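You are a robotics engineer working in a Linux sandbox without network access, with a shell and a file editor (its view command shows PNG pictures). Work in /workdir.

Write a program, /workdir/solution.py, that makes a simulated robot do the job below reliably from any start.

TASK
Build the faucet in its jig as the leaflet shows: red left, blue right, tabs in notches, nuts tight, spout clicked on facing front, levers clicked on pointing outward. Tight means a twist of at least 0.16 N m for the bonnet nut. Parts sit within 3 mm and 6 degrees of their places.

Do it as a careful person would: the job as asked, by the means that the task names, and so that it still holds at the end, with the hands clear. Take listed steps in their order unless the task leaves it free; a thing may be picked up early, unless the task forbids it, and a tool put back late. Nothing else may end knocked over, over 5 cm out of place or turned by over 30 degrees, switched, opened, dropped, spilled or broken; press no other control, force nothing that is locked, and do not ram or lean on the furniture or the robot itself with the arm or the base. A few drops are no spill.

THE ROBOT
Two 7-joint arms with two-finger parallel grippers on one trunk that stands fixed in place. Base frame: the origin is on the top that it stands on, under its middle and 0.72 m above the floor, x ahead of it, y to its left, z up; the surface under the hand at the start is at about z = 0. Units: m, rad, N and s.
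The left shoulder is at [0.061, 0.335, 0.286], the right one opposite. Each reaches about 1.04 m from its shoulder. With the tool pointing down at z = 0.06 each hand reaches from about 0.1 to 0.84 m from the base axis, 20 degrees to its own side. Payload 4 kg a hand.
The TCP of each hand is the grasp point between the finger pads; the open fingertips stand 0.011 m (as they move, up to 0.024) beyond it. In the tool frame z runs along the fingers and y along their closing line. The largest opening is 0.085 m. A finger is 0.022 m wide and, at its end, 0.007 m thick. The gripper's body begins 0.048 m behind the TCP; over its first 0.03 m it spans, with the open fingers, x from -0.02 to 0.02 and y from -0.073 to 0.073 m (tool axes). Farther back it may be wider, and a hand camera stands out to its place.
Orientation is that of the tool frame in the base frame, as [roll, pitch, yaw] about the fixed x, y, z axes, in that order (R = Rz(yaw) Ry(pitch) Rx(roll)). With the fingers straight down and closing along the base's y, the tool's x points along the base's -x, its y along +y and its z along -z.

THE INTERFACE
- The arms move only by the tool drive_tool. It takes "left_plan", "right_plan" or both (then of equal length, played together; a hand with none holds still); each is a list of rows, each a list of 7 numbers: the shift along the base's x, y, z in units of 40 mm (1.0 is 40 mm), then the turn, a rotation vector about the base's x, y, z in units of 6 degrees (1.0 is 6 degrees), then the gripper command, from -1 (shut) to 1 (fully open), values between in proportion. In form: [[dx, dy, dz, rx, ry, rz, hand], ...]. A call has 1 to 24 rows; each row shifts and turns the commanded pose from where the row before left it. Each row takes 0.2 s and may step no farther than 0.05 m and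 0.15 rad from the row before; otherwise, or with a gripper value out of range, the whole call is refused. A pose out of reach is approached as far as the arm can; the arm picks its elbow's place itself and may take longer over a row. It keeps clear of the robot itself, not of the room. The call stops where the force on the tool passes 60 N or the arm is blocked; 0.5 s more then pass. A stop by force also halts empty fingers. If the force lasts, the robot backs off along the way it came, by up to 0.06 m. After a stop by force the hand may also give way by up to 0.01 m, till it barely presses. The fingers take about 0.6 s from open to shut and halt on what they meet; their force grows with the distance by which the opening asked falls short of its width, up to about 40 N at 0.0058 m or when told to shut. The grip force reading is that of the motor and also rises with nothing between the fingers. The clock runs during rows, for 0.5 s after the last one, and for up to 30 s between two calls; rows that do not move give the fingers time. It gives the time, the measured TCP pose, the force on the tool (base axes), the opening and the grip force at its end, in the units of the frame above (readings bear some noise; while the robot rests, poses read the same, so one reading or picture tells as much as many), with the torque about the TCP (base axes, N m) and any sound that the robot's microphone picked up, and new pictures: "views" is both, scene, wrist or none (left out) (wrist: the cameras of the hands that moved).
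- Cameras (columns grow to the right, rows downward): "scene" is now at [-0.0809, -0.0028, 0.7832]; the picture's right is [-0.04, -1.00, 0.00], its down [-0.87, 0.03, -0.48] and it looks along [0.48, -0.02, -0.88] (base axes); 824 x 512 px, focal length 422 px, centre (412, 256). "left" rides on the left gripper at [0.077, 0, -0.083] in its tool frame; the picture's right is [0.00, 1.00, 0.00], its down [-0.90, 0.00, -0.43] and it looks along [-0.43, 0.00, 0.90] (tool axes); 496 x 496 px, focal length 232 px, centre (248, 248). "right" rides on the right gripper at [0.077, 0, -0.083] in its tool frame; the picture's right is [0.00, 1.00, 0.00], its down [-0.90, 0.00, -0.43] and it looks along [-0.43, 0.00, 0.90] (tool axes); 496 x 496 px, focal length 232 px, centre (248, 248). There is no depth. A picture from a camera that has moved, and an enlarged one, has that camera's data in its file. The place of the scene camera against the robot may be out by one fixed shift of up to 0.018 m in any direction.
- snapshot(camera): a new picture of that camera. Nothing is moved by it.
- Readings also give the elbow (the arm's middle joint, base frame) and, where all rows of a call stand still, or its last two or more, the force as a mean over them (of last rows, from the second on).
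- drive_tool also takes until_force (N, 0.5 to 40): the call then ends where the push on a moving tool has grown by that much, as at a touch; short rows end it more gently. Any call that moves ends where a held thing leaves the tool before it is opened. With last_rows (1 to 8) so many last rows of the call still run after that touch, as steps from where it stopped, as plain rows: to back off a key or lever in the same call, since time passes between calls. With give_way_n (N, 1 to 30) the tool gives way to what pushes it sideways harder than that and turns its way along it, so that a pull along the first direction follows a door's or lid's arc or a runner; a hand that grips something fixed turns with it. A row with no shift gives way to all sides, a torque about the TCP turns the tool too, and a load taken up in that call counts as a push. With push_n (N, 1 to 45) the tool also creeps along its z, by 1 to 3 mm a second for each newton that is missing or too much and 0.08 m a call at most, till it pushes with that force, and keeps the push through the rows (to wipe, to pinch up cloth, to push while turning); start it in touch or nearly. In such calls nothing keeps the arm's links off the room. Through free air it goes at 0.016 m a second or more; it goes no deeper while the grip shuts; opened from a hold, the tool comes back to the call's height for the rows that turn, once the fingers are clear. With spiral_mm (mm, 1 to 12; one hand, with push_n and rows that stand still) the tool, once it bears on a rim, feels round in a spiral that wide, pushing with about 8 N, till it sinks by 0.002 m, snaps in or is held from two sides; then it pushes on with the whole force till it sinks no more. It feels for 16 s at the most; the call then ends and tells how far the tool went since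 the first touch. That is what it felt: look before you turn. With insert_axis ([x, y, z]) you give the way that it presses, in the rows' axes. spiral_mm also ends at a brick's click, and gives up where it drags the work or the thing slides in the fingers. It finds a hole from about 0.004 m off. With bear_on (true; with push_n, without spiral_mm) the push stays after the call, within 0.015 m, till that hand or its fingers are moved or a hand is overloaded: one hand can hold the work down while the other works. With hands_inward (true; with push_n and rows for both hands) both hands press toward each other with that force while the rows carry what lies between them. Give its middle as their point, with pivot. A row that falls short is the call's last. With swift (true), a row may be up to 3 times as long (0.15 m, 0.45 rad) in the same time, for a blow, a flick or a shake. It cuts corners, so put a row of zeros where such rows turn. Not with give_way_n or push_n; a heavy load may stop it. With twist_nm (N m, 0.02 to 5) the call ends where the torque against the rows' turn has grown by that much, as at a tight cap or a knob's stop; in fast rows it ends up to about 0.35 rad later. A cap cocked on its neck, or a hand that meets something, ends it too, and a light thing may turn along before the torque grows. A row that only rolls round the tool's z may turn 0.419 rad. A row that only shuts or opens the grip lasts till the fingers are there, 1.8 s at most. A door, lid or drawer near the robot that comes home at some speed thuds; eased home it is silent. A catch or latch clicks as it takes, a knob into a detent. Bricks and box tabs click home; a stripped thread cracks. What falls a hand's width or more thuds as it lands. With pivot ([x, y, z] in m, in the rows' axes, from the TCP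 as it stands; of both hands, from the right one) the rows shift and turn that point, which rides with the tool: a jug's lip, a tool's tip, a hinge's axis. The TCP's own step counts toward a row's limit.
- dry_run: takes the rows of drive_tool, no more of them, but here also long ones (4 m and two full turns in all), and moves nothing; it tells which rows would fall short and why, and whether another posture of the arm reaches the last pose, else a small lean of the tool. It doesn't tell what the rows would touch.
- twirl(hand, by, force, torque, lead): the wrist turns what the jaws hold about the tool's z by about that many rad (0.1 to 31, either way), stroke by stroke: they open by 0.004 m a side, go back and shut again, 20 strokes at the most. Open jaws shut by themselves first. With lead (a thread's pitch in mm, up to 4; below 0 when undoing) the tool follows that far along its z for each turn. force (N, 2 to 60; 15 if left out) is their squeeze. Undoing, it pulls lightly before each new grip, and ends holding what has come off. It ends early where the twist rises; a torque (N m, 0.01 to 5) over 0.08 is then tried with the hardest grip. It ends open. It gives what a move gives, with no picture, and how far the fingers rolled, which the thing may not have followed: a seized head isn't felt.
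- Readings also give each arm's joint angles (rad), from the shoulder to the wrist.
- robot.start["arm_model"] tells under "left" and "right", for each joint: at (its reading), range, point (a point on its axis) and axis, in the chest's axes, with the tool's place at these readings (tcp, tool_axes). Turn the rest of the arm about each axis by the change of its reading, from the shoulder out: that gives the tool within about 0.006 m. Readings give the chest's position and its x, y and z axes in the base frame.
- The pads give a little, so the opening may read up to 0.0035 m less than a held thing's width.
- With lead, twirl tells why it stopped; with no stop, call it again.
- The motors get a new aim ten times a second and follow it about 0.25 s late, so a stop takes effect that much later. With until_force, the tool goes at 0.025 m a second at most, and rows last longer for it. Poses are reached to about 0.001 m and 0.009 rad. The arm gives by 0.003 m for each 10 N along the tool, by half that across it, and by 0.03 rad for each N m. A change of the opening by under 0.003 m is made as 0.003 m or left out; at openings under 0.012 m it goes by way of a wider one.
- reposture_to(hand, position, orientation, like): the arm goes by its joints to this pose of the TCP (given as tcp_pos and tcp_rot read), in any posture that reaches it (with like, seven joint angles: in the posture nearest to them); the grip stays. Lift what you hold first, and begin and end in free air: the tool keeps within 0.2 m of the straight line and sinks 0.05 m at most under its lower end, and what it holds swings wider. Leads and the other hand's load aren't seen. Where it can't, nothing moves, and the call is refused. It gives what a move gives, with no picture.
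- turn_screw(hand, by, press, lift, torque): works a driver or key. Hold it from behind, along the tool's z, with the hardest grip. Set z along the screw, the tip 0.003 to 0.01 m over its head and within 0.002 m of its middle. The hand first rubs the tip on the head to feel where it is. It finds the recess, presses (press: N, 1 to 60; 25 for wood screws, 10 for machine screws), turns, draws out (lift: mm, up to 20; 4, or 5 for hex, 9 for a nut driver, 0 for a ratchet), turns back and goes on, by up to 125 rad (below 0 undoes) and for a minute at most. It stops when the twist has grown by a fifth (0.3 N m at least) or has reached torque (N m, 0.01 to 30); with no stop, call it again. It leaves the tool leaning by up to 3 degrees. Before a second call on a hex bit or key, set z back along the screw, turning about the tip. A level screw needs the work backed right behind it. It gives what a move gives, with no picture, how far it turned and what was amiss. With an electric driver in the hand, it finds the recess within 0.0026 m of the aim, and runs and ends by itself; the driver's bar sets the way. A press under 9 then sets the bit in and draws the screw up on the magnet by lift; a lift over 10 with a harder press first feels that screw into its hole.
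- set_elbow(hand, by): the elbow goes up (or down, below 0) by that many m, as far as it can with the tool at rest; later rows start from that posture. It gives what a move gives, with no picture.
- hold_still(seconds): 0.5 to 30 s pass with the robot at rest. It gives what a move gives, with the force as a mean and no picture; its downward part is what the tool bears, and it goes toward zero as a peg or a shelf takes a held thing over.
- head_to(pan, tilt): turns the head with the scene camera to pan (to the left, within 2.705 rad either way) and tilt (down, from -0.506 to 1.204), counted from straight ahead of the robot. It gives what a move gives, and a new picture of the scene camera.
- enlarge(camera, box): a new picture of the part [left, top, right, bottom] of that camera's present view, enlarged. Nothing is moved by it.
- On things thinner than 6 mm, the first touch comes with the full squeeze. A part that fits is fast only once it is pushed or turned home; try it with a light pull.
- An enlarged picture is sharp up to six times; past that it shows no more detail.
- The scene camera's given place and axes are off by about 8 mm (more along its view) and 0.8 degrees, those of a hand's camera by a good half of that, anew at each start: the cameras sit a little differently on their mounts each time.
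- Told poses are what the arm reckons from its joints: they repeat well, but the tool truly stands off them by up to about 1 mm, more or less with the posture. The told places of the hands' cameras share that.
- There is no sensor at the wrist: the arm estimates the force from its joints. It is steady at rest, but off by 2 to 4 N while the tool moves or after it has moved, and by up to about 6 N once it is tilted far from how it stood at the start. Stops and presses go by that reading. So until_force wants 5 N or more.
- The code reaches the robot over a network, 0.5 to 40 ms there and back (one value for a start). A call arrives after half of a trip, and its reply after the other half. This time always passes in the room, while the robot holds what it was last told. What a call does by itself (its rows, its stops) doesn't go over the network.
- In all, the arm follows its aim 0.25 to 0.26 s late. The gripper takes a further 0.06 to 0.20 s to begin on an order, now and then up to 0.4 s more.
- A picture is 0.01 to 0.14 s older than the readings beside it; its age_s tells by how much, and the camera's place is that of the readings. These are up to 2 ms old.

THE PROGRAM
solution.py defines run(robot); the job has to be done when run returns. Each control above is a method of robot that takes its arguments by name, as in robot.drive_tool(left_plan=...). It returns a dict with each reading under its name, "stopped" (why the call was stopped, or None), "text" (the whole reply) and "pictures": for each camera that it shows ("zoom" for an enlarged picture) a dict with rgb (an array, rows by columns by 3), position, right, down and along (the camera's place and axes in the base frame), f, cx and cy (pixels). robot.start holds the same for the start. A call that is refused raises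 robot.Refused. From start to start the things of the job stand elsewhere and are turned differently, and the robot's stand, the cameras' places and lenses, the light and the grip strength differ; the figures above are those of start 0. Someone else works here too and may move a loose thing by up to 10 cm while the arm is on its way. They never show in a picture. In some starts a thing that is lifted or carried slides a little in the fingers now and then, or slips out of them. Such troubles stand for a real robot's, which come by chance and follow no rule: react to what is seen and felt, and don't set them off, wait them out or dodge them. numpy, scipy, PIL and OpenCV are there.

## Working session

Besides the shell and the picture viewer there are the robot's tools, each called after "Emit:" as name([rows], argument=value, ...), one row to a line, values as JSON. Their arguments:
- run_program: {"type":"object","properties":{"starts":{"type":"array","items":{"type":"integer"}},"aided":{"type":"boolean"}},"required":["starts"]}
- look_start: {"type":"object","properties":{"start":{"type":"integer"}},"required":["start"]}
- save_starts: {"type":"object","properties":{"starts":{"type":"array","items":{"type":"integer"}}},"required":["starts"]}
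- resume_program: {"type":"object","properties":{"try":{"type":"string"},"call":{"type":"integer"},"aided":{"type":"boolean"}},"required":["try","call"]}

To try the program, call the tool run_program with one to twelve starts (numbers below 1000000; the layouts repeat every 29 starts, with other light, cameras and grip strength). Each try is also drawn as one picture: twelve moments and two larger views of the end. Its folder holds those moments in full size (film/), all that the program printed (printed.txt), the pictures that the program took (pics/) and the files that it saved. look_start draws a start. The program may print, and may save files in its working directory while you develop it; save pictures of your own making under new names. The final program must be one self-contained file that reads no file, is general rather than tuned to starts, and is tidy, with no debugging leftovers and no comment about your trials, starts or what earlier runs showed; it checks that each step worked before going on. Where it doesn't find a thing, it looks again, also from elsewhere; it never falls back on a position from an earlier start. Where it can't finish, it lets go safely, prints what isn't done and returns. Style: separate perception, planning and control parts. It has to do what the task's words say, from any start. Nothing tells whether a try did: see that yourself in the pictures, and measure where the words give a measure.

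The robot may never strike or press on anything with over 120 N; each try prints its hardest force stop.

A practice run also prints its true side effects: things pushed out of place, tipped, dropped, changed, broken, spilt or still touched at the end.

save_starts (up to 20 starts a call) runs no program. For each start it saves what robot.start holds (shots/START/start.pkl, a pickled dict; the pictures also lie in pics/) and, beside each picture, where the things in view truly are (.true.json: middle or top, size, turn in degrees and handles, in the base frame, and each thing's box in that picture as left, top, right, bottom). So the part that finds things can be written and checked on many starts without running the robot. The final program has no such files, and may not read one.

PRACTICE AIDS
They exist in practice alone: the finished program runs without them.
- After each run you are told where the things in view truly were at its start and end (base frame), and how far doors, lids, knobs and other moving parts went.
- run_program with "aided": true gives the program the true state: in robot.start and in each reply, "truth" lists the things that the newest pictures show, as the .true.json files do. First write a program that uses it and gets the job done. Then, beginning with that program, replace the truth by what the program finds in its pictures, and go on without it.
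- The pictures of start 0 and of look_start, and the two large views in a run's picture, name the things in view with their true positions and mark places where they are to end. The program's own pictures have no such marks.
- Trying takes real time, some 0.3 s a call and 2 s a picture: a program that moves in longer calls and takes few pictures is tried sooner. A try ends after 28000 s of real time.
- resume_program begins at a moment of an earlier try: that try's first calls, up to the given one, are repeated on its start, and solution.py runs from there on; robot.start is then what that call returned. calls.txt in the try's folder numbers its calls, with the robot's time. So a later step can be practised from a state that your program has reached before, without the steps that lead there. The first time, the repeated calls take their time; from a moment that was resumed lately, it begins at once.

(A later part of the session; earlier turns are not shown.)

```bash
cd /workdir; cat > solution.py <<'E'
import numpy as np, os, sys
def run(robot):
    print(os.getcwd(), sys.path, os.listdir('.'))
    print([a for a in dir(robot) if not a.startswith('_')])
    r=robot.drive_tool(right_plan=[[0,0,1,0,0,0,1]]*4+[[0,1,0,0,0,0,1]]*1, left_plan=[[0,1,0,0,0,0,1]]*5)
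    print(r['text'])
    r=robot.head_to(pan=-0.5,tilt=0.95)
    print(r['text'])
    r=robot.enlarge(camera='scene',box=[280,100,560,400])
    print(r['text'], {k:(v if k!='rgb' else v.shape) for k,v in r['pictures']['zoom'].items()})
E
```

```text
(no output)
```

Emit:
run_program(starts=[1], aided=true)

```text
start 1: the program ran to its end; ended at 4 s after 3 calls; force stops 0; side effects: none; picture: runs/003_start1/film.png
truly, at the start (base frame, m): red valve cartridge middle [0.667, 0.112, 0.042], turned -25.0 degrees; packing ring middle [0.63, 0.082, 0.022], turned 180.0 degrees; handle bell middle [0.265, 0.077, 0.035], turned 180.0 degrees; blue valve cartridge middle [0.564, 0.17, 0.03], turned 106.0 degrees; packing ring middle [0.63, 0.017, 0.022], turned 180.0 degrees; handle bell middle [0.265, -0.008, 0.035], turned 180.0 degrees; spout collar middle [0.538, -0.033, 0.023], turned 106.0 degrees; lift rod middle [0.64, -0.053, 0.051], turned -180.0 degrees; bonnet nut middle [0.713, 0.091, 0.02], turned 19.0 degrees; red dot lever middle [0.135, 0.053, 0.024], turned 90.0 degrees; bonnet nut middle [0.695, 0.012, 0.02], turned 180.0 degrees; blue dot lever middle [0.195, 0.053, 0.024], turned -90.0 degrees; gooseneck spout middle [0.415, -0.058, 0.082], turned -90.0 degrees; faucet body middle [0.42, 0.062, 0.06], turned 180.0 degrees; leaflet middle [0.406, -0.274, 0.133], turned -180.0 degrees; faucet parts board middle [0.42, -0.008, 0.036], turned 180.0 degrees
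truly, at the end (base frame, m): red valve cartridge middle [0.667, 0.112, 0.042], turned -25.0 degrees; packing ring middle [0.63, 0.082, 0.022], turned 180.0 degrees; handle bell middle [0.265, 0.077, 0.035], turned 180.0 degrees; blue valve cartridge middle [0.564, 0.17, 0.03], turned 106.0 degrees; packing ring middle [0.63, 0.017, 0.022], turned 180.0 degrees; handle bell middle [0.265, -0.008, 0.035], turned 180.0 degrees; spout collar middle [0.538, -0.033, 0.023], turned 106.0 degrees; lift rod middle [0.64, -0.053, 0.051], turned -180.0 degrees; bonnet nut middle [0.713, 0.091, 0.02], turned 19.0 degrees; red dot lever middle [0.135, 0.053, 0.024], turned 90.0 degrees; bonnet nut middle [0.695, 0.012, 0.02], turned 180.0 degrees; blue dot lever middle [0.195, 0.053, 0.024], turned -90.0 degrees; gooseneck spout middle [0.415, -0.058, 0.082], turned -90.0 degrees; faucet body middle [0.42, 0.062, 0.06], turned 180.0 degrees
['Refused', 'start']
time_s: 2.6
left_tcp_pos: [0.4123, 0.4042, 0.3079]
left_tcp_rot: [3.141, 0.0, -3.141]
left_ft_force: [-0.2, -1.8, -1.4]
left_wrist_torque: [0.23, -0.09, 0.07]
left_opening: 0.0853
left_grip_force: 0.1
left_joint angles: [-1.066, 0.291, -1.1, 1.684, 0.267, 1.332, 3.06]
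left_elbow: [0.108, 0.436, 0.69]
right_tcp_pos: [0.4413, -0.0901, 0.4964]
right_tcp_rot: [3.14, 0.0, -3.141]
right_ft_force: [-0.8, -0.1, 1.8]
right_wrist_torque: [0.15, -0.29, 0.02]
right_opening: 0.0853
right_grip_force: 0.1
right_joint angles: [0.279, 0.463, -0.658, 0.716, 0.309, 2.03, 2.398]
right_elbow: [0.239, -0.2861, 0.6641]
left joints allow a turn about the tool's z of: [0.873, -6.283]
right joints allow a turn about the tool's z of: [5.76, -0.698]
chest position: [0.0002, 0.0002, 0.2858]
chest axes: [[1.0, 0.0, 0.0], [0.0, 1.0, 0.0], [0.0, 0.0, 1.0]]
head pan, tilt: [0.077, 1.035]
time_s: 4.0
left_tcp_pos: [0.4123, 0.4041, 0.3079]
left_tcp_rot: [3.141, 0.0, -3.141]
left_ft_force: [-0.2, -1.7, -1.7]
left_wrist_torque: [0.22, -0.09, 0.07]
left_opening: 0.0853
left_grip_force: 0.0
left_joint angles: [-1.066, 0.291, -1.1, 1.684, 0.267, 1.332, 3.06]
left_elbow: [0.108, 0.436, 0.69]
right_tcp_pos: [0.4413, -0.09, 0.4963]
right_tcp_rot: [3.14, 0.0, -3.141]
right_ft_force: [-0.7, -0.1, 1.8]
right_wrist_torque: [0.15, -0.27, 0.02]
right_opening: 0.0853
right_grip_force: 0.1
right_joint angles: [0.281, 0.463, -0.658, 0.716, 0.309, 2.03, 2.398]
right_elbow: [0.239, -0.2851, 0.664]
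chest position: [0.0002, 0.0002, 0.2858]
chest axes: [[1.0, 0.0, 0.0], [0.0, 1.0, 0.0], [0.0, 0.0, 1.0]]
head pan, tilt: [-0.497, 0.949]
1.71 times; it has an f, cx and cy of its own {'position': array([-0.0816, -0.0426,  0.7929]), 'right': array([-0.4776, -0.8786,  0.    ]), 'down': array([-0.7146,  0.3885, -0.5818]), 'along': array([ 0.5111, -0.2779, -0.8133]), 'f': 615.4, 'cx': 398.3, 'cy': 266.2, 'age_s': 0.051, 'rgb': (512, 824, 3)}
```

```bash
cd /workdir; ls -R runs/003_start1; cat runs/003_start1/calls.txt
```

```text
runs/003_start1:
calls.txt
film
film.png
pics
printed.txt
solution.py

runs/003_start1/film:
00_0s.png
01_0s.png
02_0s.png
03_4s.png
04_4s.png
05_4s.png
06_4s.png
07_4s.png
08_4s.png
09_4s.png
10_4s.png
11_4s.png

runs/003_start1/pics:
000_left.json
000_left.png
000_right.json
000_right.png
000_scene.json
000_scene.png
002_scene.json
002_scene.png
003_zoom.json
003_zoom.png
1 2.6 s drive_tool
2 4.0 s head_to
3 4.0 s enlarge
```

View /workdir/runs/003_start1/pics/003_zoom.png

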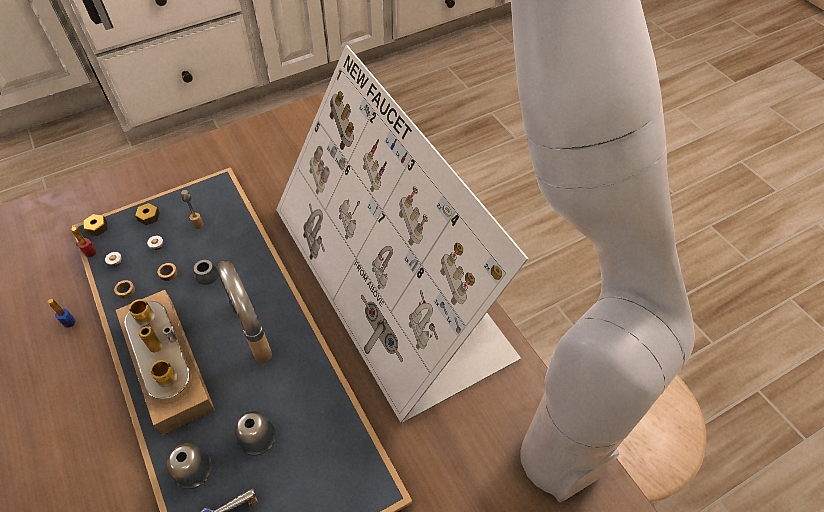

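View /workdir/runs/003_start1/film.png

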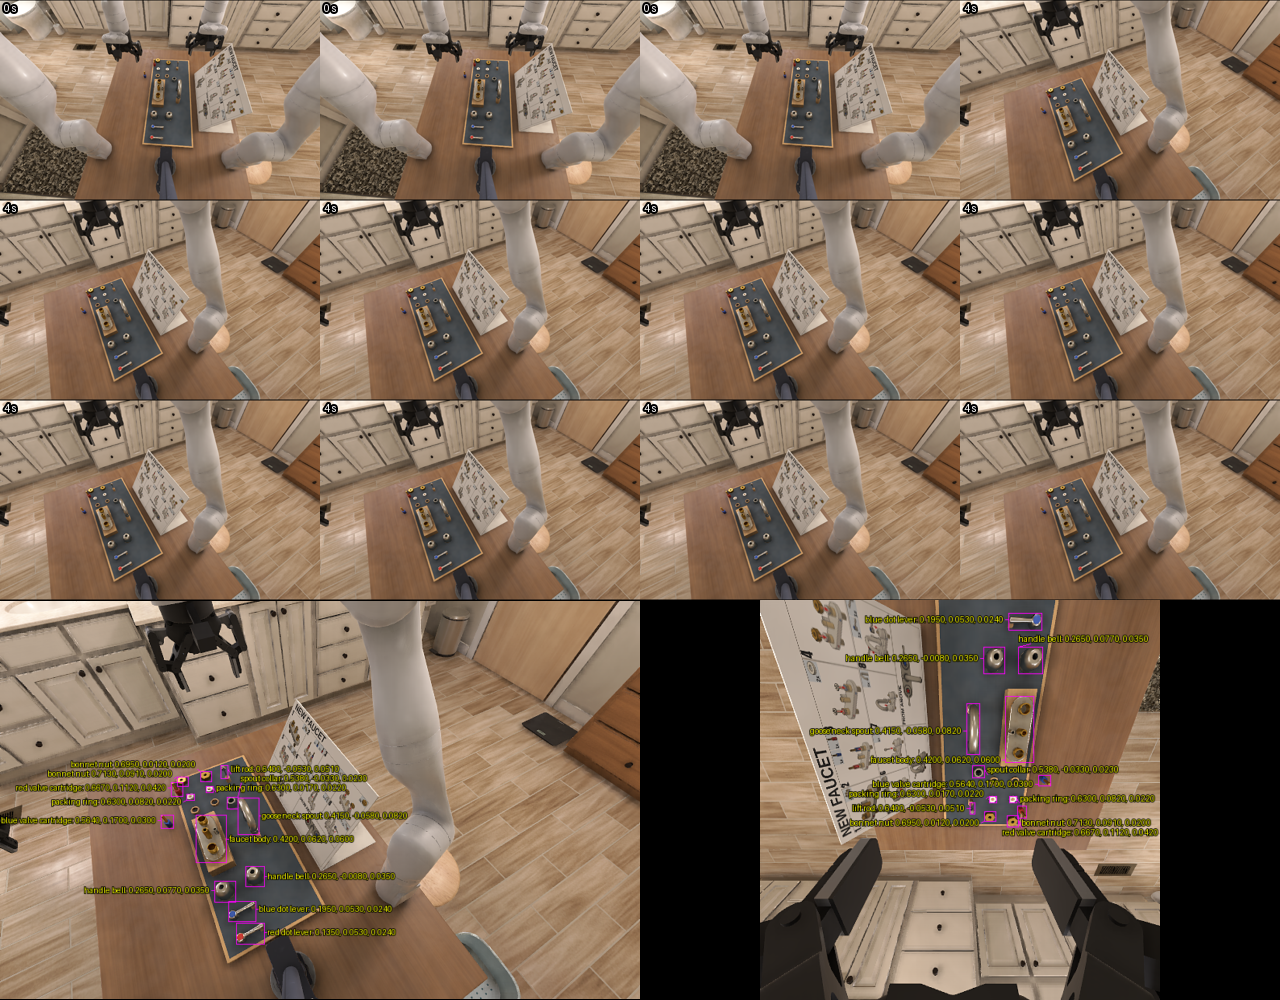

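```bash
cd /workdir; cat > lib.py <<'E'
import numpy as np, pickle
from scipy.spatial.transform import Rotation as Rot
DOWN=np.diag([-1.,1.,-1.])
CAM_P=np.array([0.077,0,-0.083])
CAM_R=np.array([[0,1,0],[-0.9025,0,-0.4307],[-0.4307,0,0.9025]]).T  # columns right, down, along
def Rz(a): return Rot.from_rotvec([0,0,a]).as_matrix()
def Ry(a): return Rot.from_rotvec([0,a,0]).as_matrix()
def Rx(a): return Rot.from_rotvec([a,0,0]).as_matrix()
def down(yaw): return Rz(yaw)@DOWN
class Arm:
    def __init__(s,robot,hand):
        s.r=robot;s.h=hand;s.last=robot.start;s.grip=2*robot.start[hand+'_opening']/0.085-1; s.grip=min(1,s.grip)
    @property
    def p(s): return np.array(s.last[s.h+'_tcp_pos'])
    @property
    def R(s): return Rot.from_euler('xyz',s.last[s.h+'_tcp_rot']).as_matrix()
    @property
    def F(s): return np.array(s.last[s.h+'_ft_force'])
    @property
    def q(s): return np.array(s.last[s.h+'_joint angles'])
    def drive(s,rows,**k):
        s.last=s.r.drive_tool(**{s.h+'_plan':[list(map(float,r)) for r in rows]},**k)
        if s.last['stopped']: print('stopped:',s.last['stopped'])
        return s.last
    def move(s,p=None,R=None,w=None,step=0.04,astep=0.13,**k):
        if w is not None: s.grip=float(np.clip(2*w/0.085-1,-1,1))
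        dp=np.zeros(3) if p is None else np.array(p)-s.p
        dr=np.zeros(3) if R is None else Rot.from_matrix(R@s.R.T).as_rotvec()
        n=int(max(1,np.ceil(np.linalg.norm(dp)/step),np.ceil(np.linalg.norm(dr)/astep)))
        row=[*(dp/n/0.04),*(dr/n/np.radians(6)),s.grip]
        while n>0:
            m=min(n,24);n-=m
            s.drive([row]*m,**k)
            if s.last['stopped']: break
        return s.last
    def look(s,target,yaw,pitch,dist):
        # pitch: camera axis angle from vertical
        R=Rz(yaw)@Ry(-(pitch-np.arcsin(0.4307)))@DOWN
        c=np.array(target)-dist*(R@CAM_R[:,2])
        s.move(c-R@CAM_P,R)
    def zoom(s,pt,half):
        # enlarge round a world point; half in m
        c=s.p+s.R@CAM_P;A=s.R@CAM_R
        v=A.T@(np.array(pt)-c);u=248+232*v[:2]/v[2];h=max(232*half/v[2],20)
        b=[int(np.clip(x,0,496)) for x in (u[0]-h,u[1]-h,u[0]+h,u[1]+h)]
        r=s.r.enlarge(camera=s.h,box=b);print(b,r['text'])
        return r['pictures']['zoom']
E
cat > solution.py <<'E'
import sys; sys.path.insert(0,'/workdir')
from lib import *
def run(robot):
    L=Arm(robot,'left');R=Arm(robot,'right')
    L.move([0.35,0.4,0.35])
    R.move([0.41,-0.05,0.36])
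    R.look([0.406,-0.255,0.15],-np.pi/2,np.radians(48),0.33)
    print(R.last['text'])
    robot.snapshot(camera='right')
    for j in range(3):
        for i in range(3):
            robot.enlarge(camera='right',box=[95+i*95,140+j*65,95+i*95+115,140+j*65+90])
E
```

```text
(no output)
```

Emit:
run_program(starts=[1], aided=true)

```text
start 1: the program ran to its end; ended at 8 s after 13 calls; force stops 0; side effects: none; picture: runs/004_start1/film.png
truly, at the start (base frame, m): red valve cartridge middle [0.667, 0.112, 0.042], turned -25.0 degrees; packing ring middle [0.63, 0.082, 0.022], turned 180.0 degrees; handle bell middle [0.265, 0.077, 0.035], turned 180.0 degrees; blue valve cartridge middle [0.564, 0.17, 0.03], turned 106.0 degrees; packing ring middle [0.63, 0.017, 0.022], turned 180.0 degrees; handle bell middle [0.265, -0.008, 0.035], turned 180.0 degrees; spout collar middle [0.538, -0.033, 0.023], turned 106.0 degrees; lift rod middle [0.64, -0.053, 0.051], turned -180.0 degrees; bonnet nut middle [0.713, 0.091, 0.02], turned 19.0 degrees; red dot lever middle [0.135, 0.053, 0.024], turned 90.0 degrees; bonnet nut middle [0.695, 0.012, 0.02], turned 180.0 degrees; blue dot lever middle [0.195, 0.053, 0.024], turned -90.0 degrees; gooseneck spout middle [0.415, -0.058, 0.082], turned -90.0 degrees; faucet body middle [0.42, 0.062, 0.06], turned 180.0 degrees; leaflet middle [0.406, -0.274, 0.133], turned -180.0 degrees; faucet parts board middle [0.42, -0.008, 0.036], turned 180.0 degrees
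truly, at the end (base frame, m): red valve cartridge middle [0.667, 0.112, 0.042], turned -25.0 degrees; packing ring middle [0.63, 0.082, 0.022], turned 180.0 degrees; handle bell middle [0.265, 0.077, 0.035], turned 180.0 degrees; blue valve cartridge middle [0.564, 0.17, 0.03], turned 106.0 degrees; packing ring middle [0.63, 0.017, 0.022], turned 180.0 degrees; handle bell middle [0.265, -0.008, 0.035], turned 180.0 degrees; spout collar middle [0.538, -0.033, 0.023], turned 106.0 degrees; lift rod middle [0.64, -0.053, 0.051], turned -180.0 degrees; bonnet nut middle [0.713, 0.091, 0.02], turned 19.0 degrees; red dot lever middle [0.135, 0.053, 0.024], turned 90.0 degrees; bonnet nut middle [0.695, 0.012, 0.02], turned 180.0 degrees; blue dot lever middle [0.195, 0.053, 0.024], turned -90.0 degrees; gooseneck spout middle [0.415, -0.058, 0.082], turned -90.0 degrees; leaflet middle [0.406, -0.274, 0.133], turned -180.0 degrees; faucet body middle [0.42, 0.062, 0.06], turned 180.0 degrees; faucet parts board middle [0.42, -0.008, 0.036], turned 180.0 degrees
time_s: 7.2
left_tcp_pos: [0.3493, 0.4005, 0.3499]
left_tcp_rot: [-3.142, 0.0, -3.141]
left_ft_force: [0.0, -1.9, -2.9]
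left_wrist_torque: [0.09, -0.01, 0.08]
left_opening: 0.0853
left_grip_force: 0.2
left_joint angles: [-1.639, 0.291, -1.719, 1.724, 0.29, 1.466, 3.023]
left_elbow: [0.0392, 0.4441, 0.691]
right_tcp_pos: [0.406, -0.1138, 0.3234]
right_tcp_rot: [3.135, 0.389, 1.571]
right_ft_force: [0.2, -0.7, 0.9]
right_wrist_torque: [0.25, -0.03, -0.13]
right_opening: 0.0853
right_grip_force: 0.1
right_joint angles: [0.578, 0.438, -0.3, 1.339, 0.38, 1.681, 0.686]
right_elbow: [0.2109, -0.2379, 0.6681]
right joints allow a turn about the tool's z of: [5.061, -2.793]
chest position: [0.0002, 0.0002, 0.2858]
chest axes: [[1.0, 0.0, 0.0], [0.0, 1.0, 0.0], [0.0, 0.0, 1.0]]
head pan, tilt: [0.077, 1.035]
```

```bash
cd /workdir; cat > mont.py <<'E'
import sys,glob
from PIL import Image, ImageDraw
import numpy as np
def mont(files,out,cols=3,size=None,crop=None):
    ims=[Image.open(f).convert('RGB') for f in files]
    if crop: ims=[i.crop(crop) for i in ims]
    if size: ims=[i.resize((size,int(i.height*size/i.width)),Image.LANCZOS) for i in ims]
    w=max(i.width for i in ims);h=max(i.height for i in ims)
    M=Image.new('RGB',(w*cols,h*((len(ims)+cols-1)//cols)))
    for k,(i,f) in enumerate(zip(ims,files)):
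        ImageDraw.Draw(i).text((3,3),f.split('/')[-1][:-4],fill=(255,255,0))
        M.paste(i,(w*(k%cols),h*(k//cols)))
    M.save(out)
if __name__=='__main__':
    mont(sys.argv[3:],'/workdir/v/m.png',int(sys.argv[1]),int(sys.argv[2]) or None)
E
ls runs/004_start1/pics/*.png; python3 mont.py 3 0 runs/004_start1/pics/*zoom.png
```

```text
runs/004_start1/pics/000_left.png
runs/004_start1/pics/000_right.png
runs/004_start1/pics/000_scene.png
runs/004_start1/pics/005_right.png
runs/004_start1/pics/006_zoom.png
runs/004_start1/pics/007_zoom.png
runs/004_start1/pics/008_zoom.png
runs/004_start1/pics/009_zoom.png
runs/004_start1/pics/010_zoom.png
runs/004_start1/pics/011_zoom.png
runs/004_start1/pics/012_zoom.png
runs/004_start1/pics/013_zoom.png
runs/004_start1/pics/014_zoom.png
```

View /workdir/v/m.png

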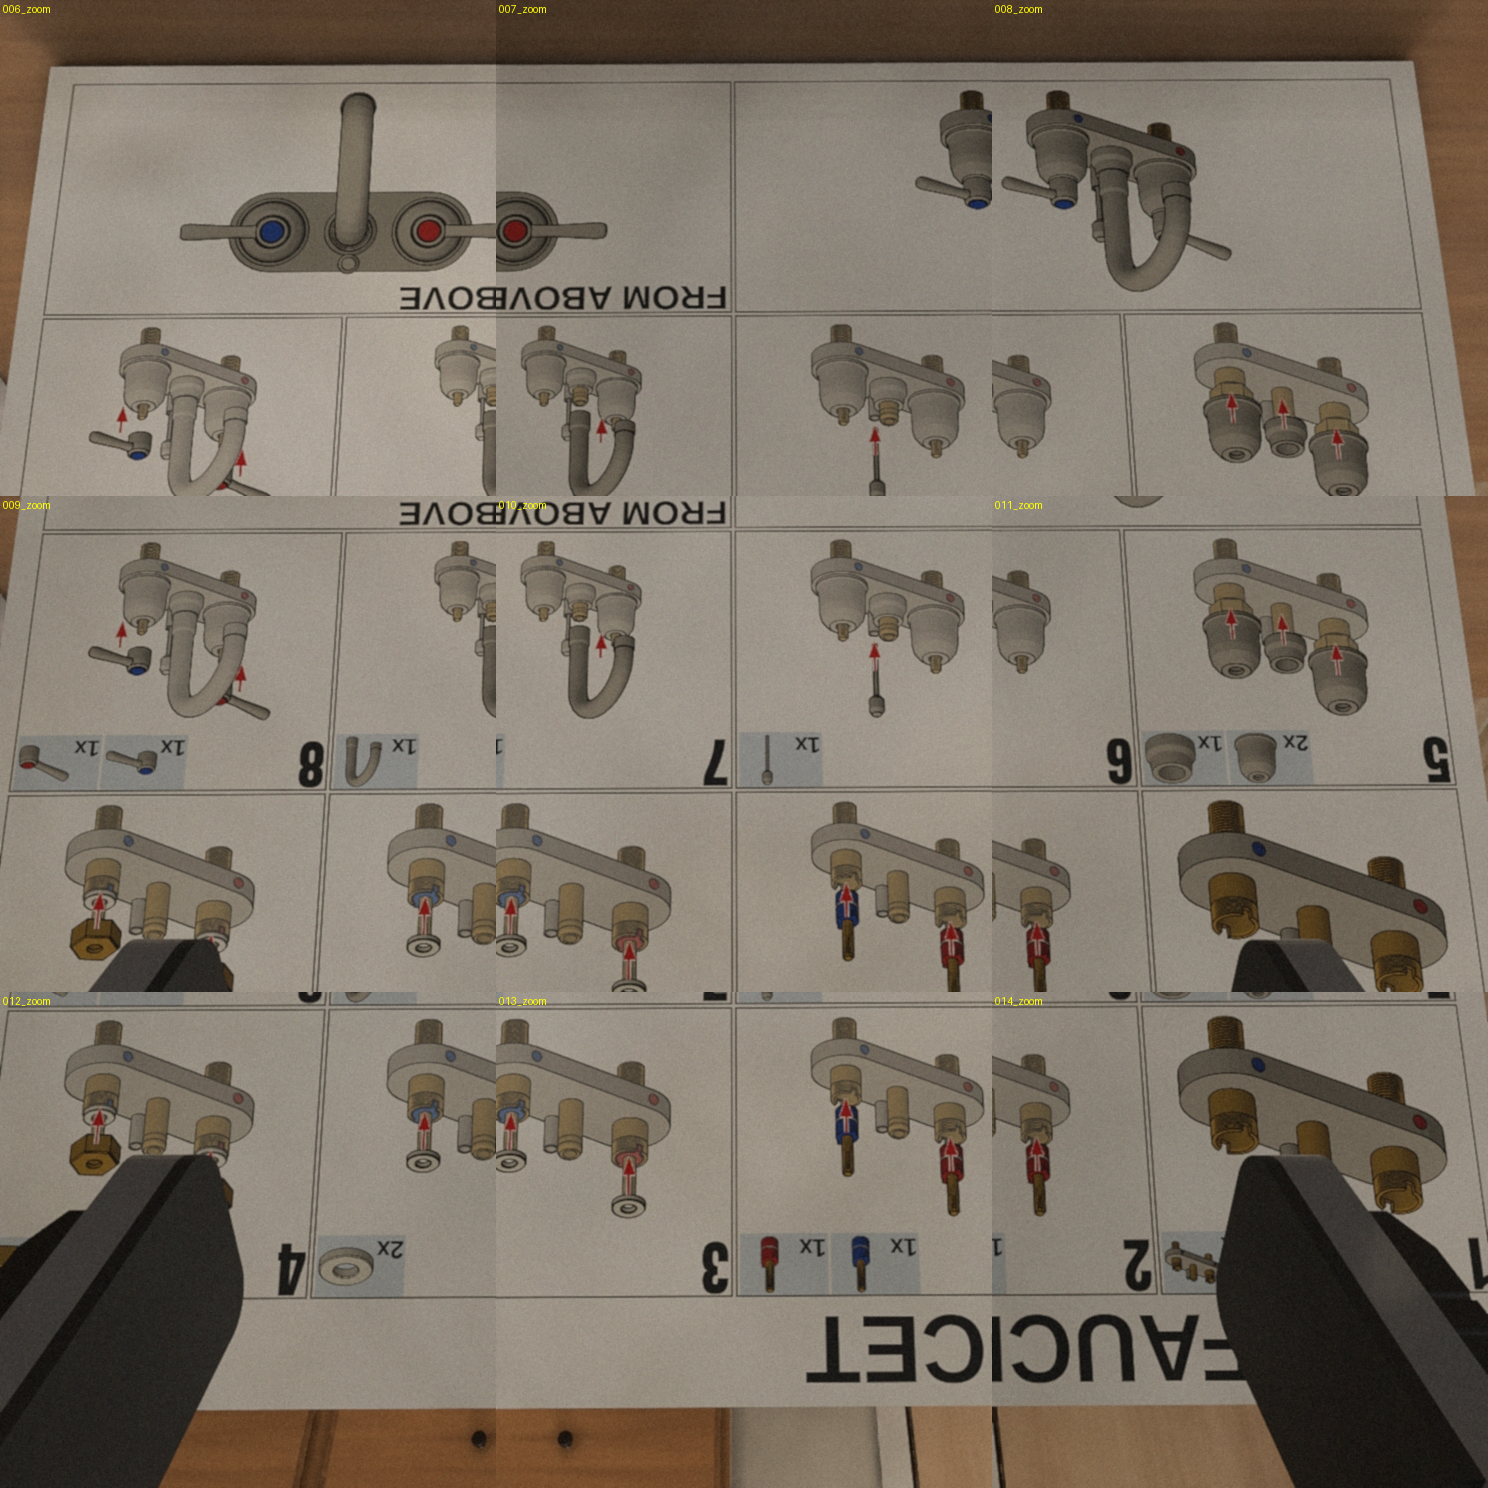

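```bash
cd /workdir; cat > solution.py <<'E'
import sys; sys.path.insert(0,'/workdir')
from lib import *
def run(robot):
    L=Arm(robot,'left');R=Arm(robot,'right')
    R.move([0.35,-0.4,0.42])
    # body from front
    L.look([0.42,0.062,0.07],-np.pi/2,np.radians(60),0.2)
    robot.snapshot(camera='left')
    L.zoom([0.42,0.062,0.06],0.09)
    for x in (0.369,0.42,0.471): L.zoom([x,0.062,0.08],0.03)
    L.zoom([0.564,0.17,0.03],0.04)
    L.zoom([0.415,-0.058,0.082],0.09)
    L.zoom([0.265,0.077,0.035],0.04)
    L.move(L.p+[0,0,0.1])
    L.look([0.42,0.062,0.07],-np.pi/2,np.radians(5),0.2)
    robot.snapshot(camera='left')
    L.zoom([0.42,0.062,0.06],0.09)
    for x in (0.369,0.42,0.471): L.zoom([x,0.062,0.09],0.025)
    L.move(L.p+[0,0,0.1])
    L.move([0.62,0.15,0.25])
    L.look([0.63,0.082,0.02],-np.pi/2,np.radians(55),0.2)
    robot.snapshot(camera='left')
    L.zoom([0.667,0.112,0.042],0.04)
    L.zoom([0.63,0.082,0.022],0.025)
    L.zoom([0.713,0.091,0.02],0.03)
    L.zoom([0.64,-0.053,0.051],0.05)
    L.zoom([0.538,-0.033,0.023],0.03)
    L.zoom([0.57,0.05,0.023],0.05)
    L.move(L.p+[0,0,0.15])
    L.move([0.25,0.15,0.25])
    L.look([0.2,0.06,0.02],-np.pi/2-0.7,np.radians(50),0.2)
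    robot.snapshot(camera='left')
    L.zoom([0.195,0.053,0.024],0.045)
    L.zoom([0.135,0.053,0.024],0.045)
    L.zoom([0.265,0.077,0.035],0.04)
E
```

```text
(no output)
```

Emit:
run_program(starts=[1], aided=true)

```text
start 1: the program ran to its end; ended at 19 s after 34 calls; force stops 0; side effects: none; picture: runs/005_start1/film.png
truly, at the start (base frame, m): red valve cartridge middle [0.667, 0.112, 0.042], turned -25.0 degrees; packing ring middle [0.63, 0.082, 0.022], turned 180.0 degrees; handle bell middle [0.265, 0.077, 0.035], turned 180.0 degrees; blue valve cartridge middle [0.564, 0.17, 0.03], turned 106.0 degrees; packing ring middle [0.63, 0.017, 0.022], turned 180.0 degrees; handle bell middle [0.265, -0.008, 0.035], turned 180.0 degrees; spout collar middle [0.538, -0.033, 0.023], turned 106.0 degrees; lift rod middle [0.64, -0.053, 0.051], turned -180.0 degrees; bonnet nut middle [0.713, 0.091, 0.02], turned 19.0 degrees; red dot lever middle [0.135, 0.053, 0.024], turned 90.0 degrees; bonnet nut middle [0.695, 0.012, 0.02], turned 180.0 degrees; blue dot lever middle [0.195, 0.053, 0.024], turned -90.0 degrees; gooseneck spout middle [0.415, -0.058, 0.082], turned -90.0 degrees; faucet body middle [0.42, 0.062, 0.06], turned 180.0 degrees; leaflet middle [0.406, -0.274, 0.133], turned -180.0 degrees; faucet parts board middle [0.42, -0.008, 0.036], turned 180.0 degrees
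truly, at the end (base frame, m): red valve cartridge middle [0.667, 0.112, 0.042], turned -25.0 degrees; packing ring middle [0.63, 0.082, 0.022], turned 180.0 degrees; handle bell middle [0.265, 0.077, 0.035], turned 180.0 degrees; blue valve cartridge middle [0.564, 0.17, 0.03], turned 106.0 degrees; packing ring middle [0.63, 0.017, 0.022], turned 180.0 degrees; handle bell middle [0.265, -0.008, 0.035], turned 180.0 degrees; spout collar middle [0.538, -0.033, 0.023], turned 106.0 degrees; lift rod middle [0.64, -0.053, 0.051], turned -180.0 degrees; bonnet nut middle [0.713, 0.091, 0.02], turned 19.0 degrees; red dot lever middle [0.135, 0.053, 0.024], turned 90.0 degrees; bonnet nut middle [0.695, 0.012, 0.02], turned 180.0 degrees; blue dot lever middle [0.195, 0.053, 0.024], turned -90.0 degrees; gooseneck spout middle [0.415, -0.058, 0.082], turned -90.0 degrees; faucet body middle [0.42, 0.062, 0.06], turned 180.0 degrees; faucet parts board middle [0.42, -0.008, 0.036], turned 180.0 degrees; leaflet middle [0.406, -0.274, 0.133], turned -180.0 degrees
[147, 136, 348, 337] 2.47 times; it has an f, cx and cy of its own
[152, 219, 222, 290] 6.98 times; it has an f, cx and cy of its own
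[212, 221, 282, 291] 7.08 times; it has an f, cx and cy of its own
[272, 223, 342, 293] 7.08 times; it has an f, cx and cy of its own
[435, 27, 496, 166] 3.57 times; it has an f, cx and cy of its own
[171, 232, 310, 371] 3.57 times; it has an f, cx and cy of its own
[27, 154, 118, 244] 5.45 times; it has an f, cx and cy of its own
[147, 147, 347, 346] 2.48 times; it has an f, cx and cy of its own
[149, 217, 213, 282] 7.63 times; it has an f, cx and cy of its own
[215, 217, 279, 282] 7.63 times; it has an f, cx and cy of its own
[280, 217, 345, 282] 7.63 times; it has an f, cx and cy of its own
[432, 159, 496, 238] 6.28 times; it has an f, cx and cy of its own
[394, 203, 439, 248] 11.02 times; it has an f, cx and cy of its own
[463, 192, 496, 245] 9.36 times; it has an f, cx and cy of its own
[382, 305, 473, 396] 5.45 times; it has an f, cx and cy of its own
[302, 296, 352, 346] 9.92 times; it has an f, cx and cy of its own
[317, 209, 405, 297] 5.64 times; it has an f, cx and cy of its own
[199, 204, 301, 307] 4.81 times; it has an f, cx and cy of its own
[160, 234, 249, 323] 5.57 times; it has an f, cx and cy of its own
[248, 145, 373, 271] 3.94 times; it has an f, cx and cy of its own
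```

```bash
cd /workdir; f=(runs/005_start1/pics/*zoom.png); python3 mont.py 4 0 ${f[@]:0:11}; cp v/m.png v/m1.png; python3 mont.py 3 0 ${f[@]:11:9}
```

```text
(no output)
```

View /workdir/v/m1.png

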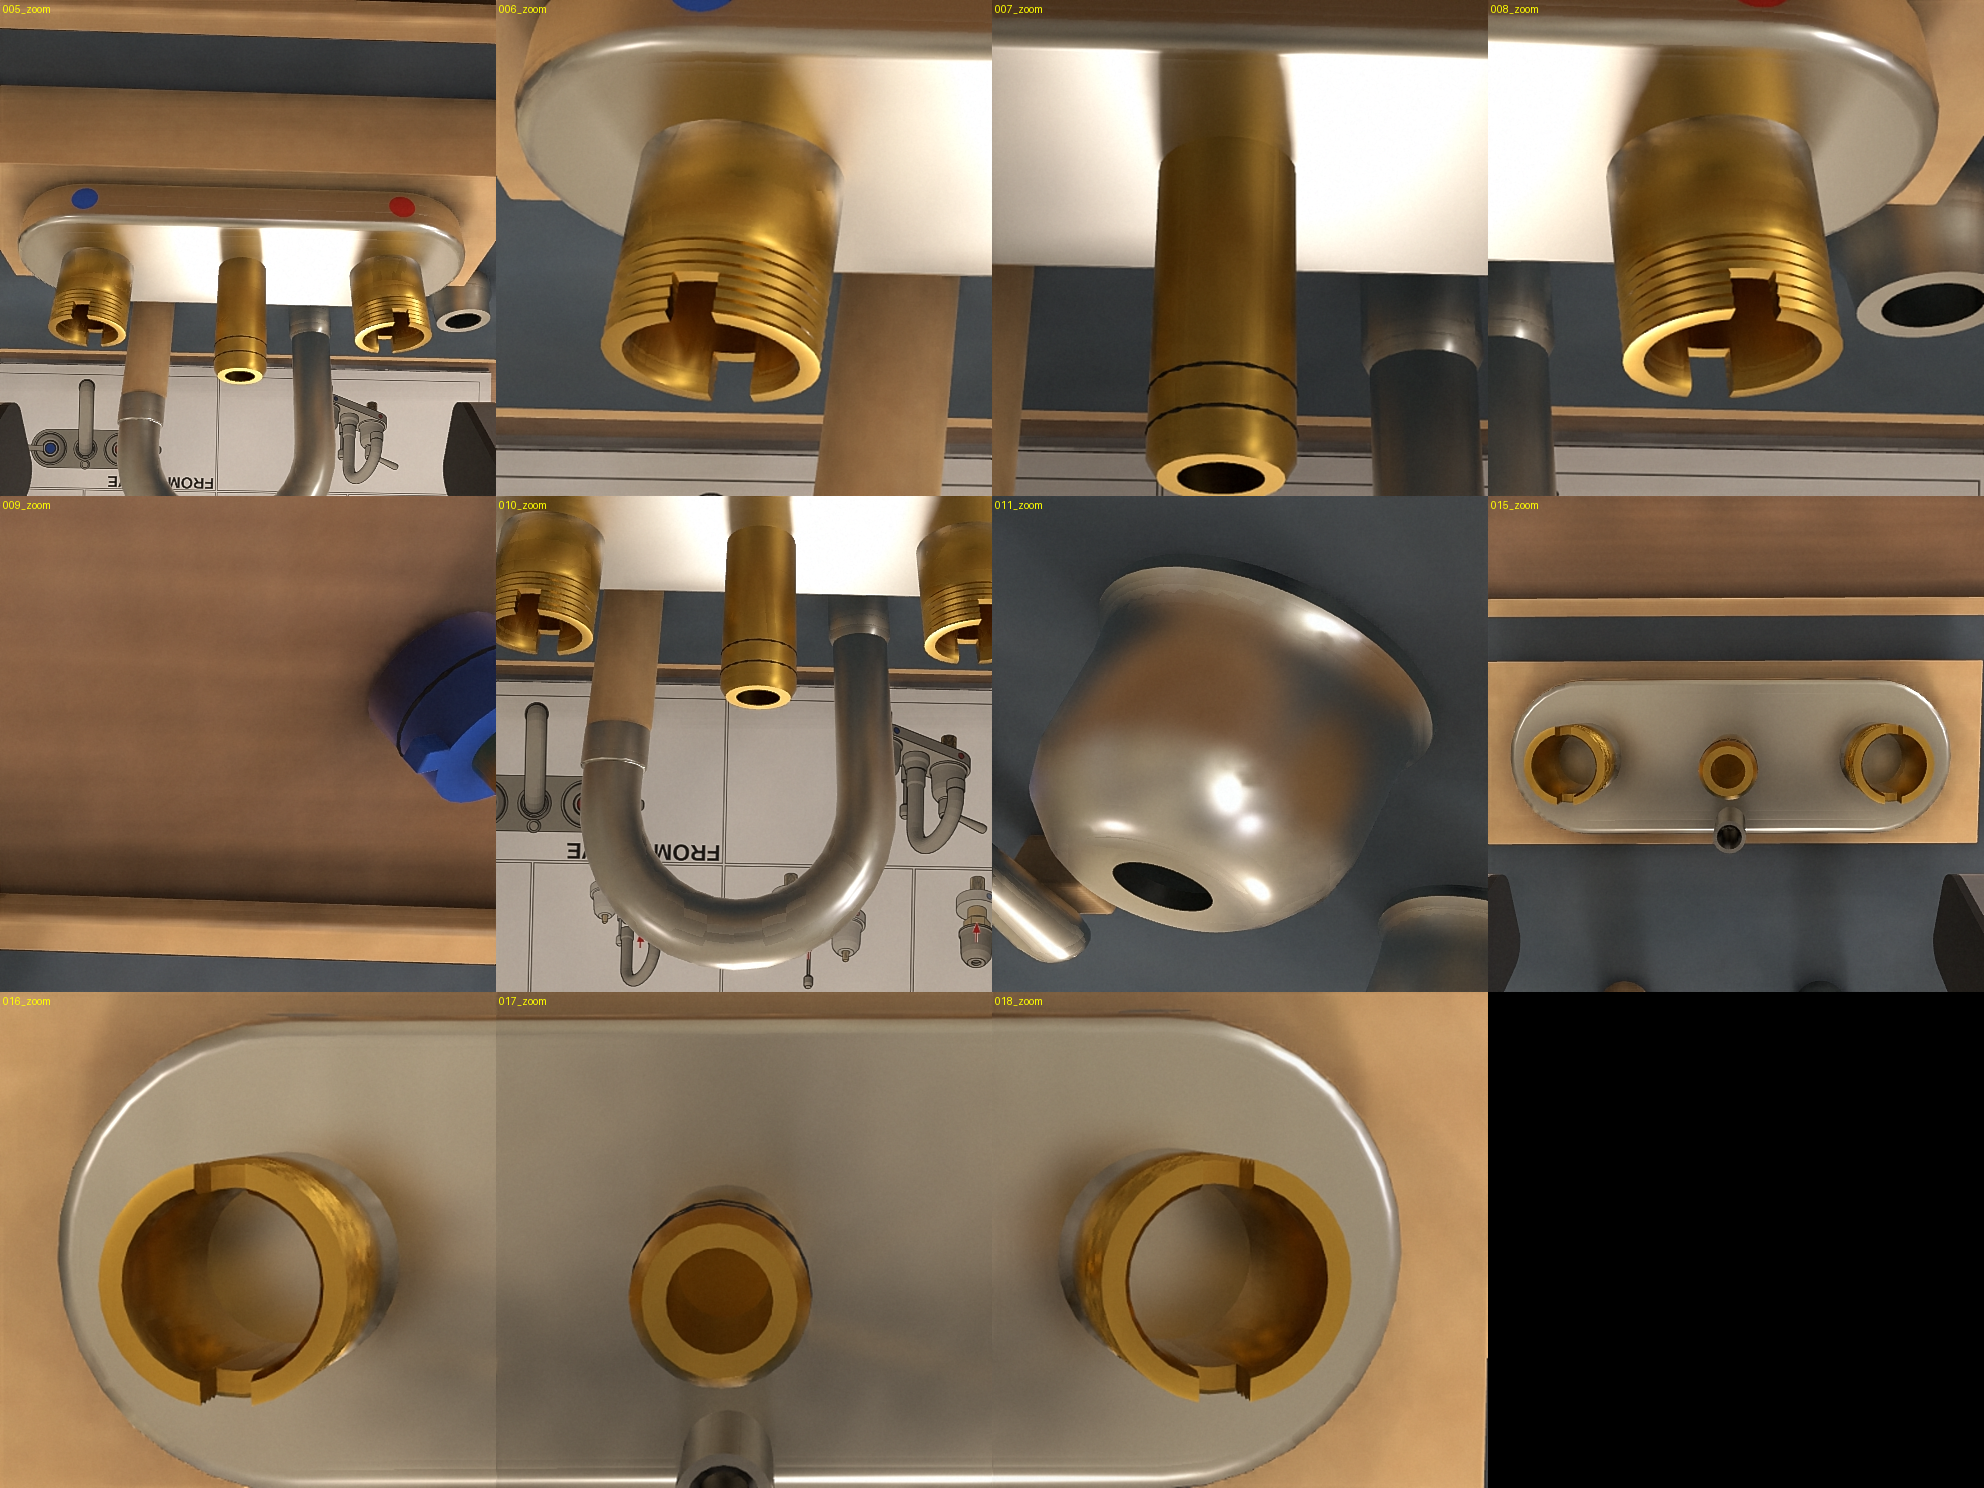

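View /workdir/v/m.png

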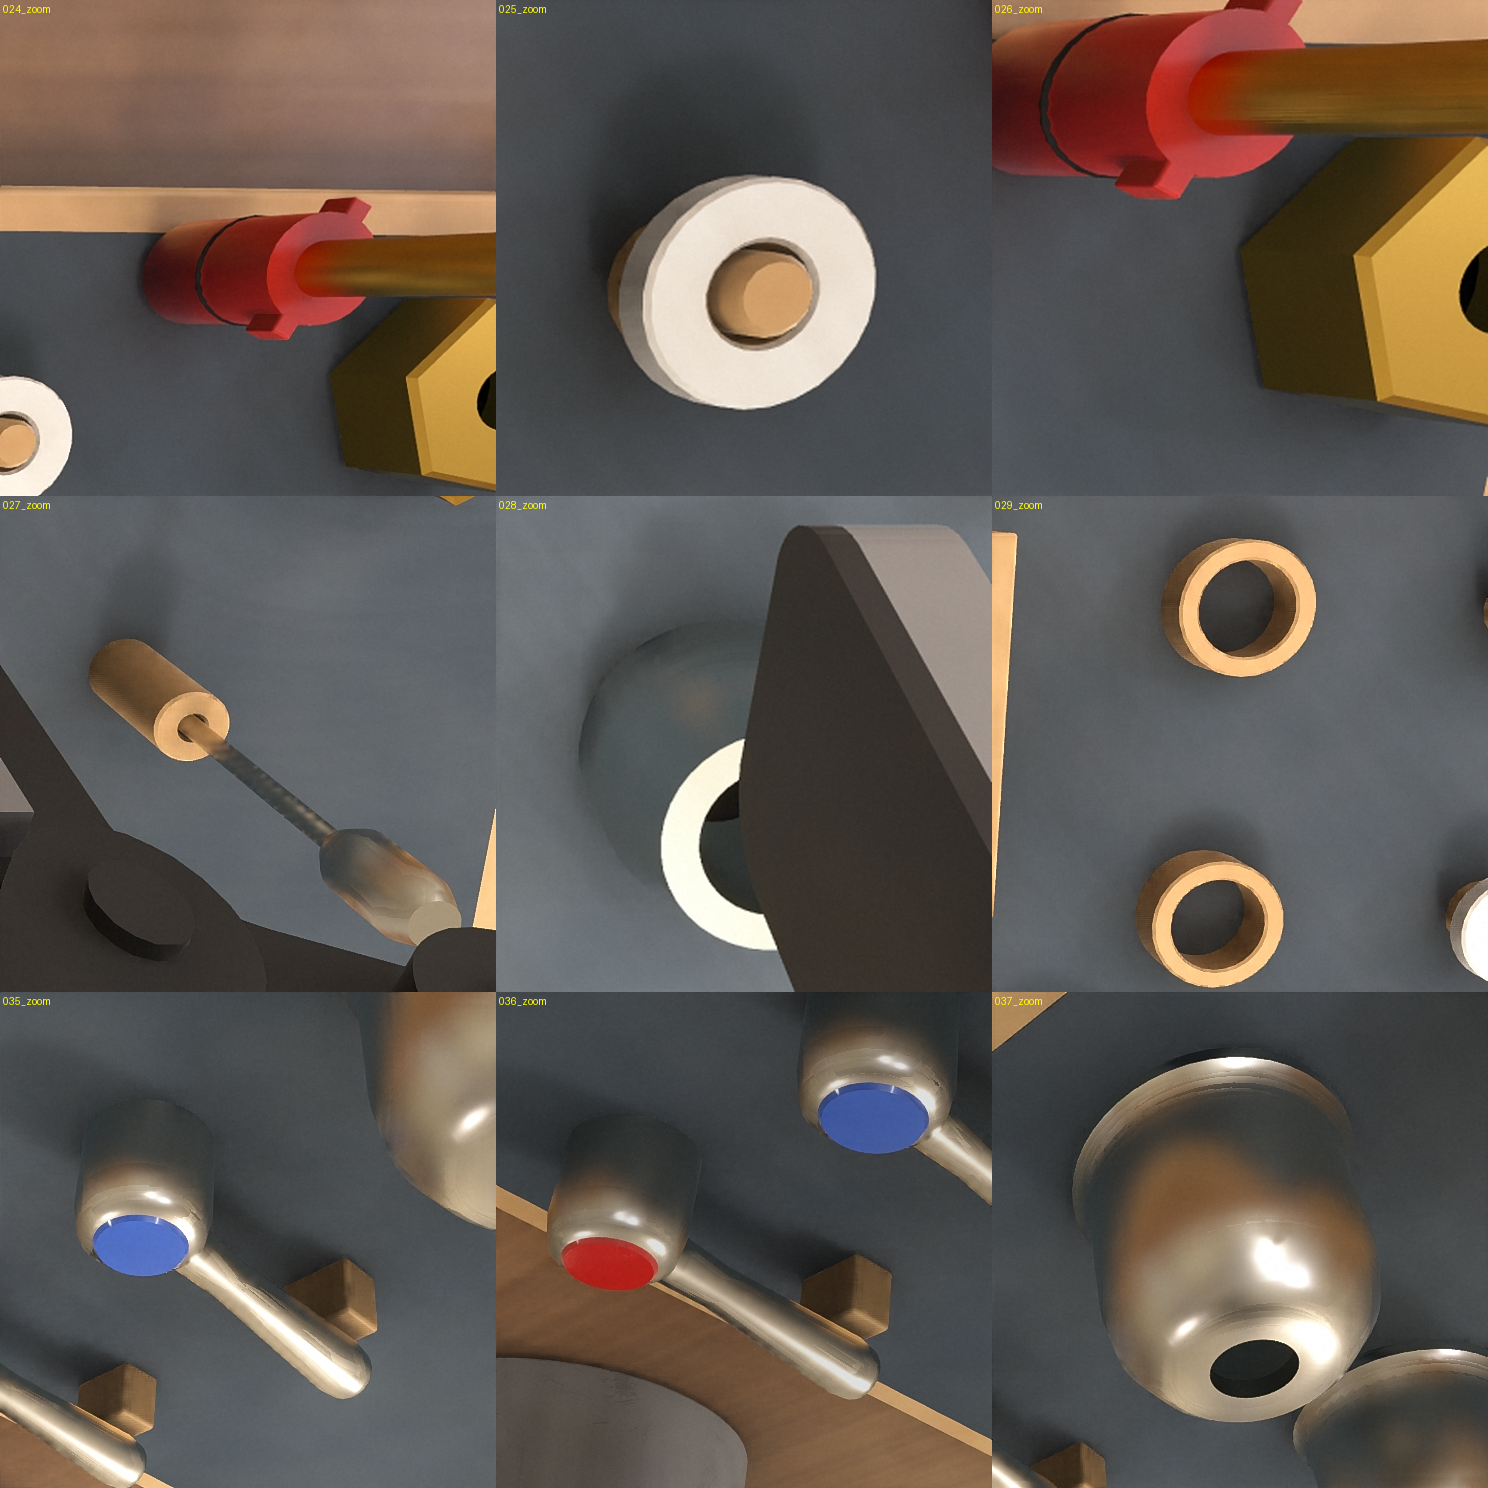

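```bash
cd /workdir; cat >> lib.py <<'E'
    def rec(s,tag,pt,half):
        c=s.p+s.R@CAM_P;A=s.R@CAM_R
        v=A.T@(np.array(pt)-c);u=248+232*v[:2]/v[2];h=int(min(247,max(232*half/v[2],30)))
        x0=int(np.clip(u[0]-h,0,496-2*h));y0=int(np.clip(u[1]-h,0,496-2*h))
        r=s.r.enlarge(camera=s.h,box=[x0,y0,x0+2*h,y0+2*h])
        z=r['pictures']['zoom'];z.update(tag=tag,tp=s.p,tR=s.R,pt=np.array(pt),hand=s.h,opening=s.last[s.h+'_opening'])
        REC.append(z);pickle.dump(REC,open('rec.pkl','wb'))
        return z
REC=[]
E
cat > solution.py <<'E'
import sys; sys.path.insert(0,'/workdir')
from lib import *
def run(robot):
    L=Arm(robot,'left');R=Arm(robot,'right')
    R.move([0.35,-0.4,0.42])
    d=np.radians
    tgt=[0.63,0.05,0.024]
    L.move([0.6,0.1,0.3])
    for yaw,pitch,dist in [(0,25,0.22),(-60,25,0.22),(-120,25,0.22),(-180,25,0.22),(-180,0,0.25),(-90,45,0.25),(-90,0,0.25),(0,0,0.25),(0,45,0.3),(0,25,0.35)]:
        L.move(R=down(d(yaw)),p=[L.p[0],L.p[1],max(L.p[2],0.2)])
        L.look(tgt,d(yaw),d(pitch),dist)
        L.rec('cal',tgt,0.055)
    L.move([0.5,0.25,0.25],down(d(-90)))
    def side(tag,pt,half,yaw=-90,pitch=70,dist=0.25):
        L.move(p=[L.p[0],L.p[1],0.25])
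        L.look(pt,d(yaw),d(pitch),dist)
        L.rec(tag,pt,half)
    side('cart',[0.564,0.17,0.03],0.04)
    side('seat',[0.471,0.062,0.075],0.03,pitch=80)
    L.rec('spigot',[0.42,0.062,0.085],0.03)
    L.rec('body',[0.42,0.062,0.06],0.1)
    L.rec('spout',[0.415,-0.058,0.082],0.085)
    side('guide',[0.42,0.05,0.085],0.035,yaw=-55,pitch=70)
    side('nut',[0.713,0.091,0.02],0.025,yaw=-100,pitch=65,dist=0.3)
    L.rec('ring',[0.63,0.082,0.02],0.02)
    L.rec('rod',[0.64,-0.053,0.051],0.05)
    L.rec('collar',[0.538,-0.033,0.023],0.025)
    L.rec('holder',[0.57,0.082,0.02],0.02)
    side('bell',[0.265,0.077,0.035],0.033,yaw=-90,pitch=68,dist=0.28)
    side('lever',[0.195,0.053,0.024],0.045,yaw=-140,pitch=60,dist=0.25)
    side('levertop',[0.195,0.053,0.024],0.045,yaw=-90,pitch=0,dist=0.25)
E
```

```text
(no output)
```

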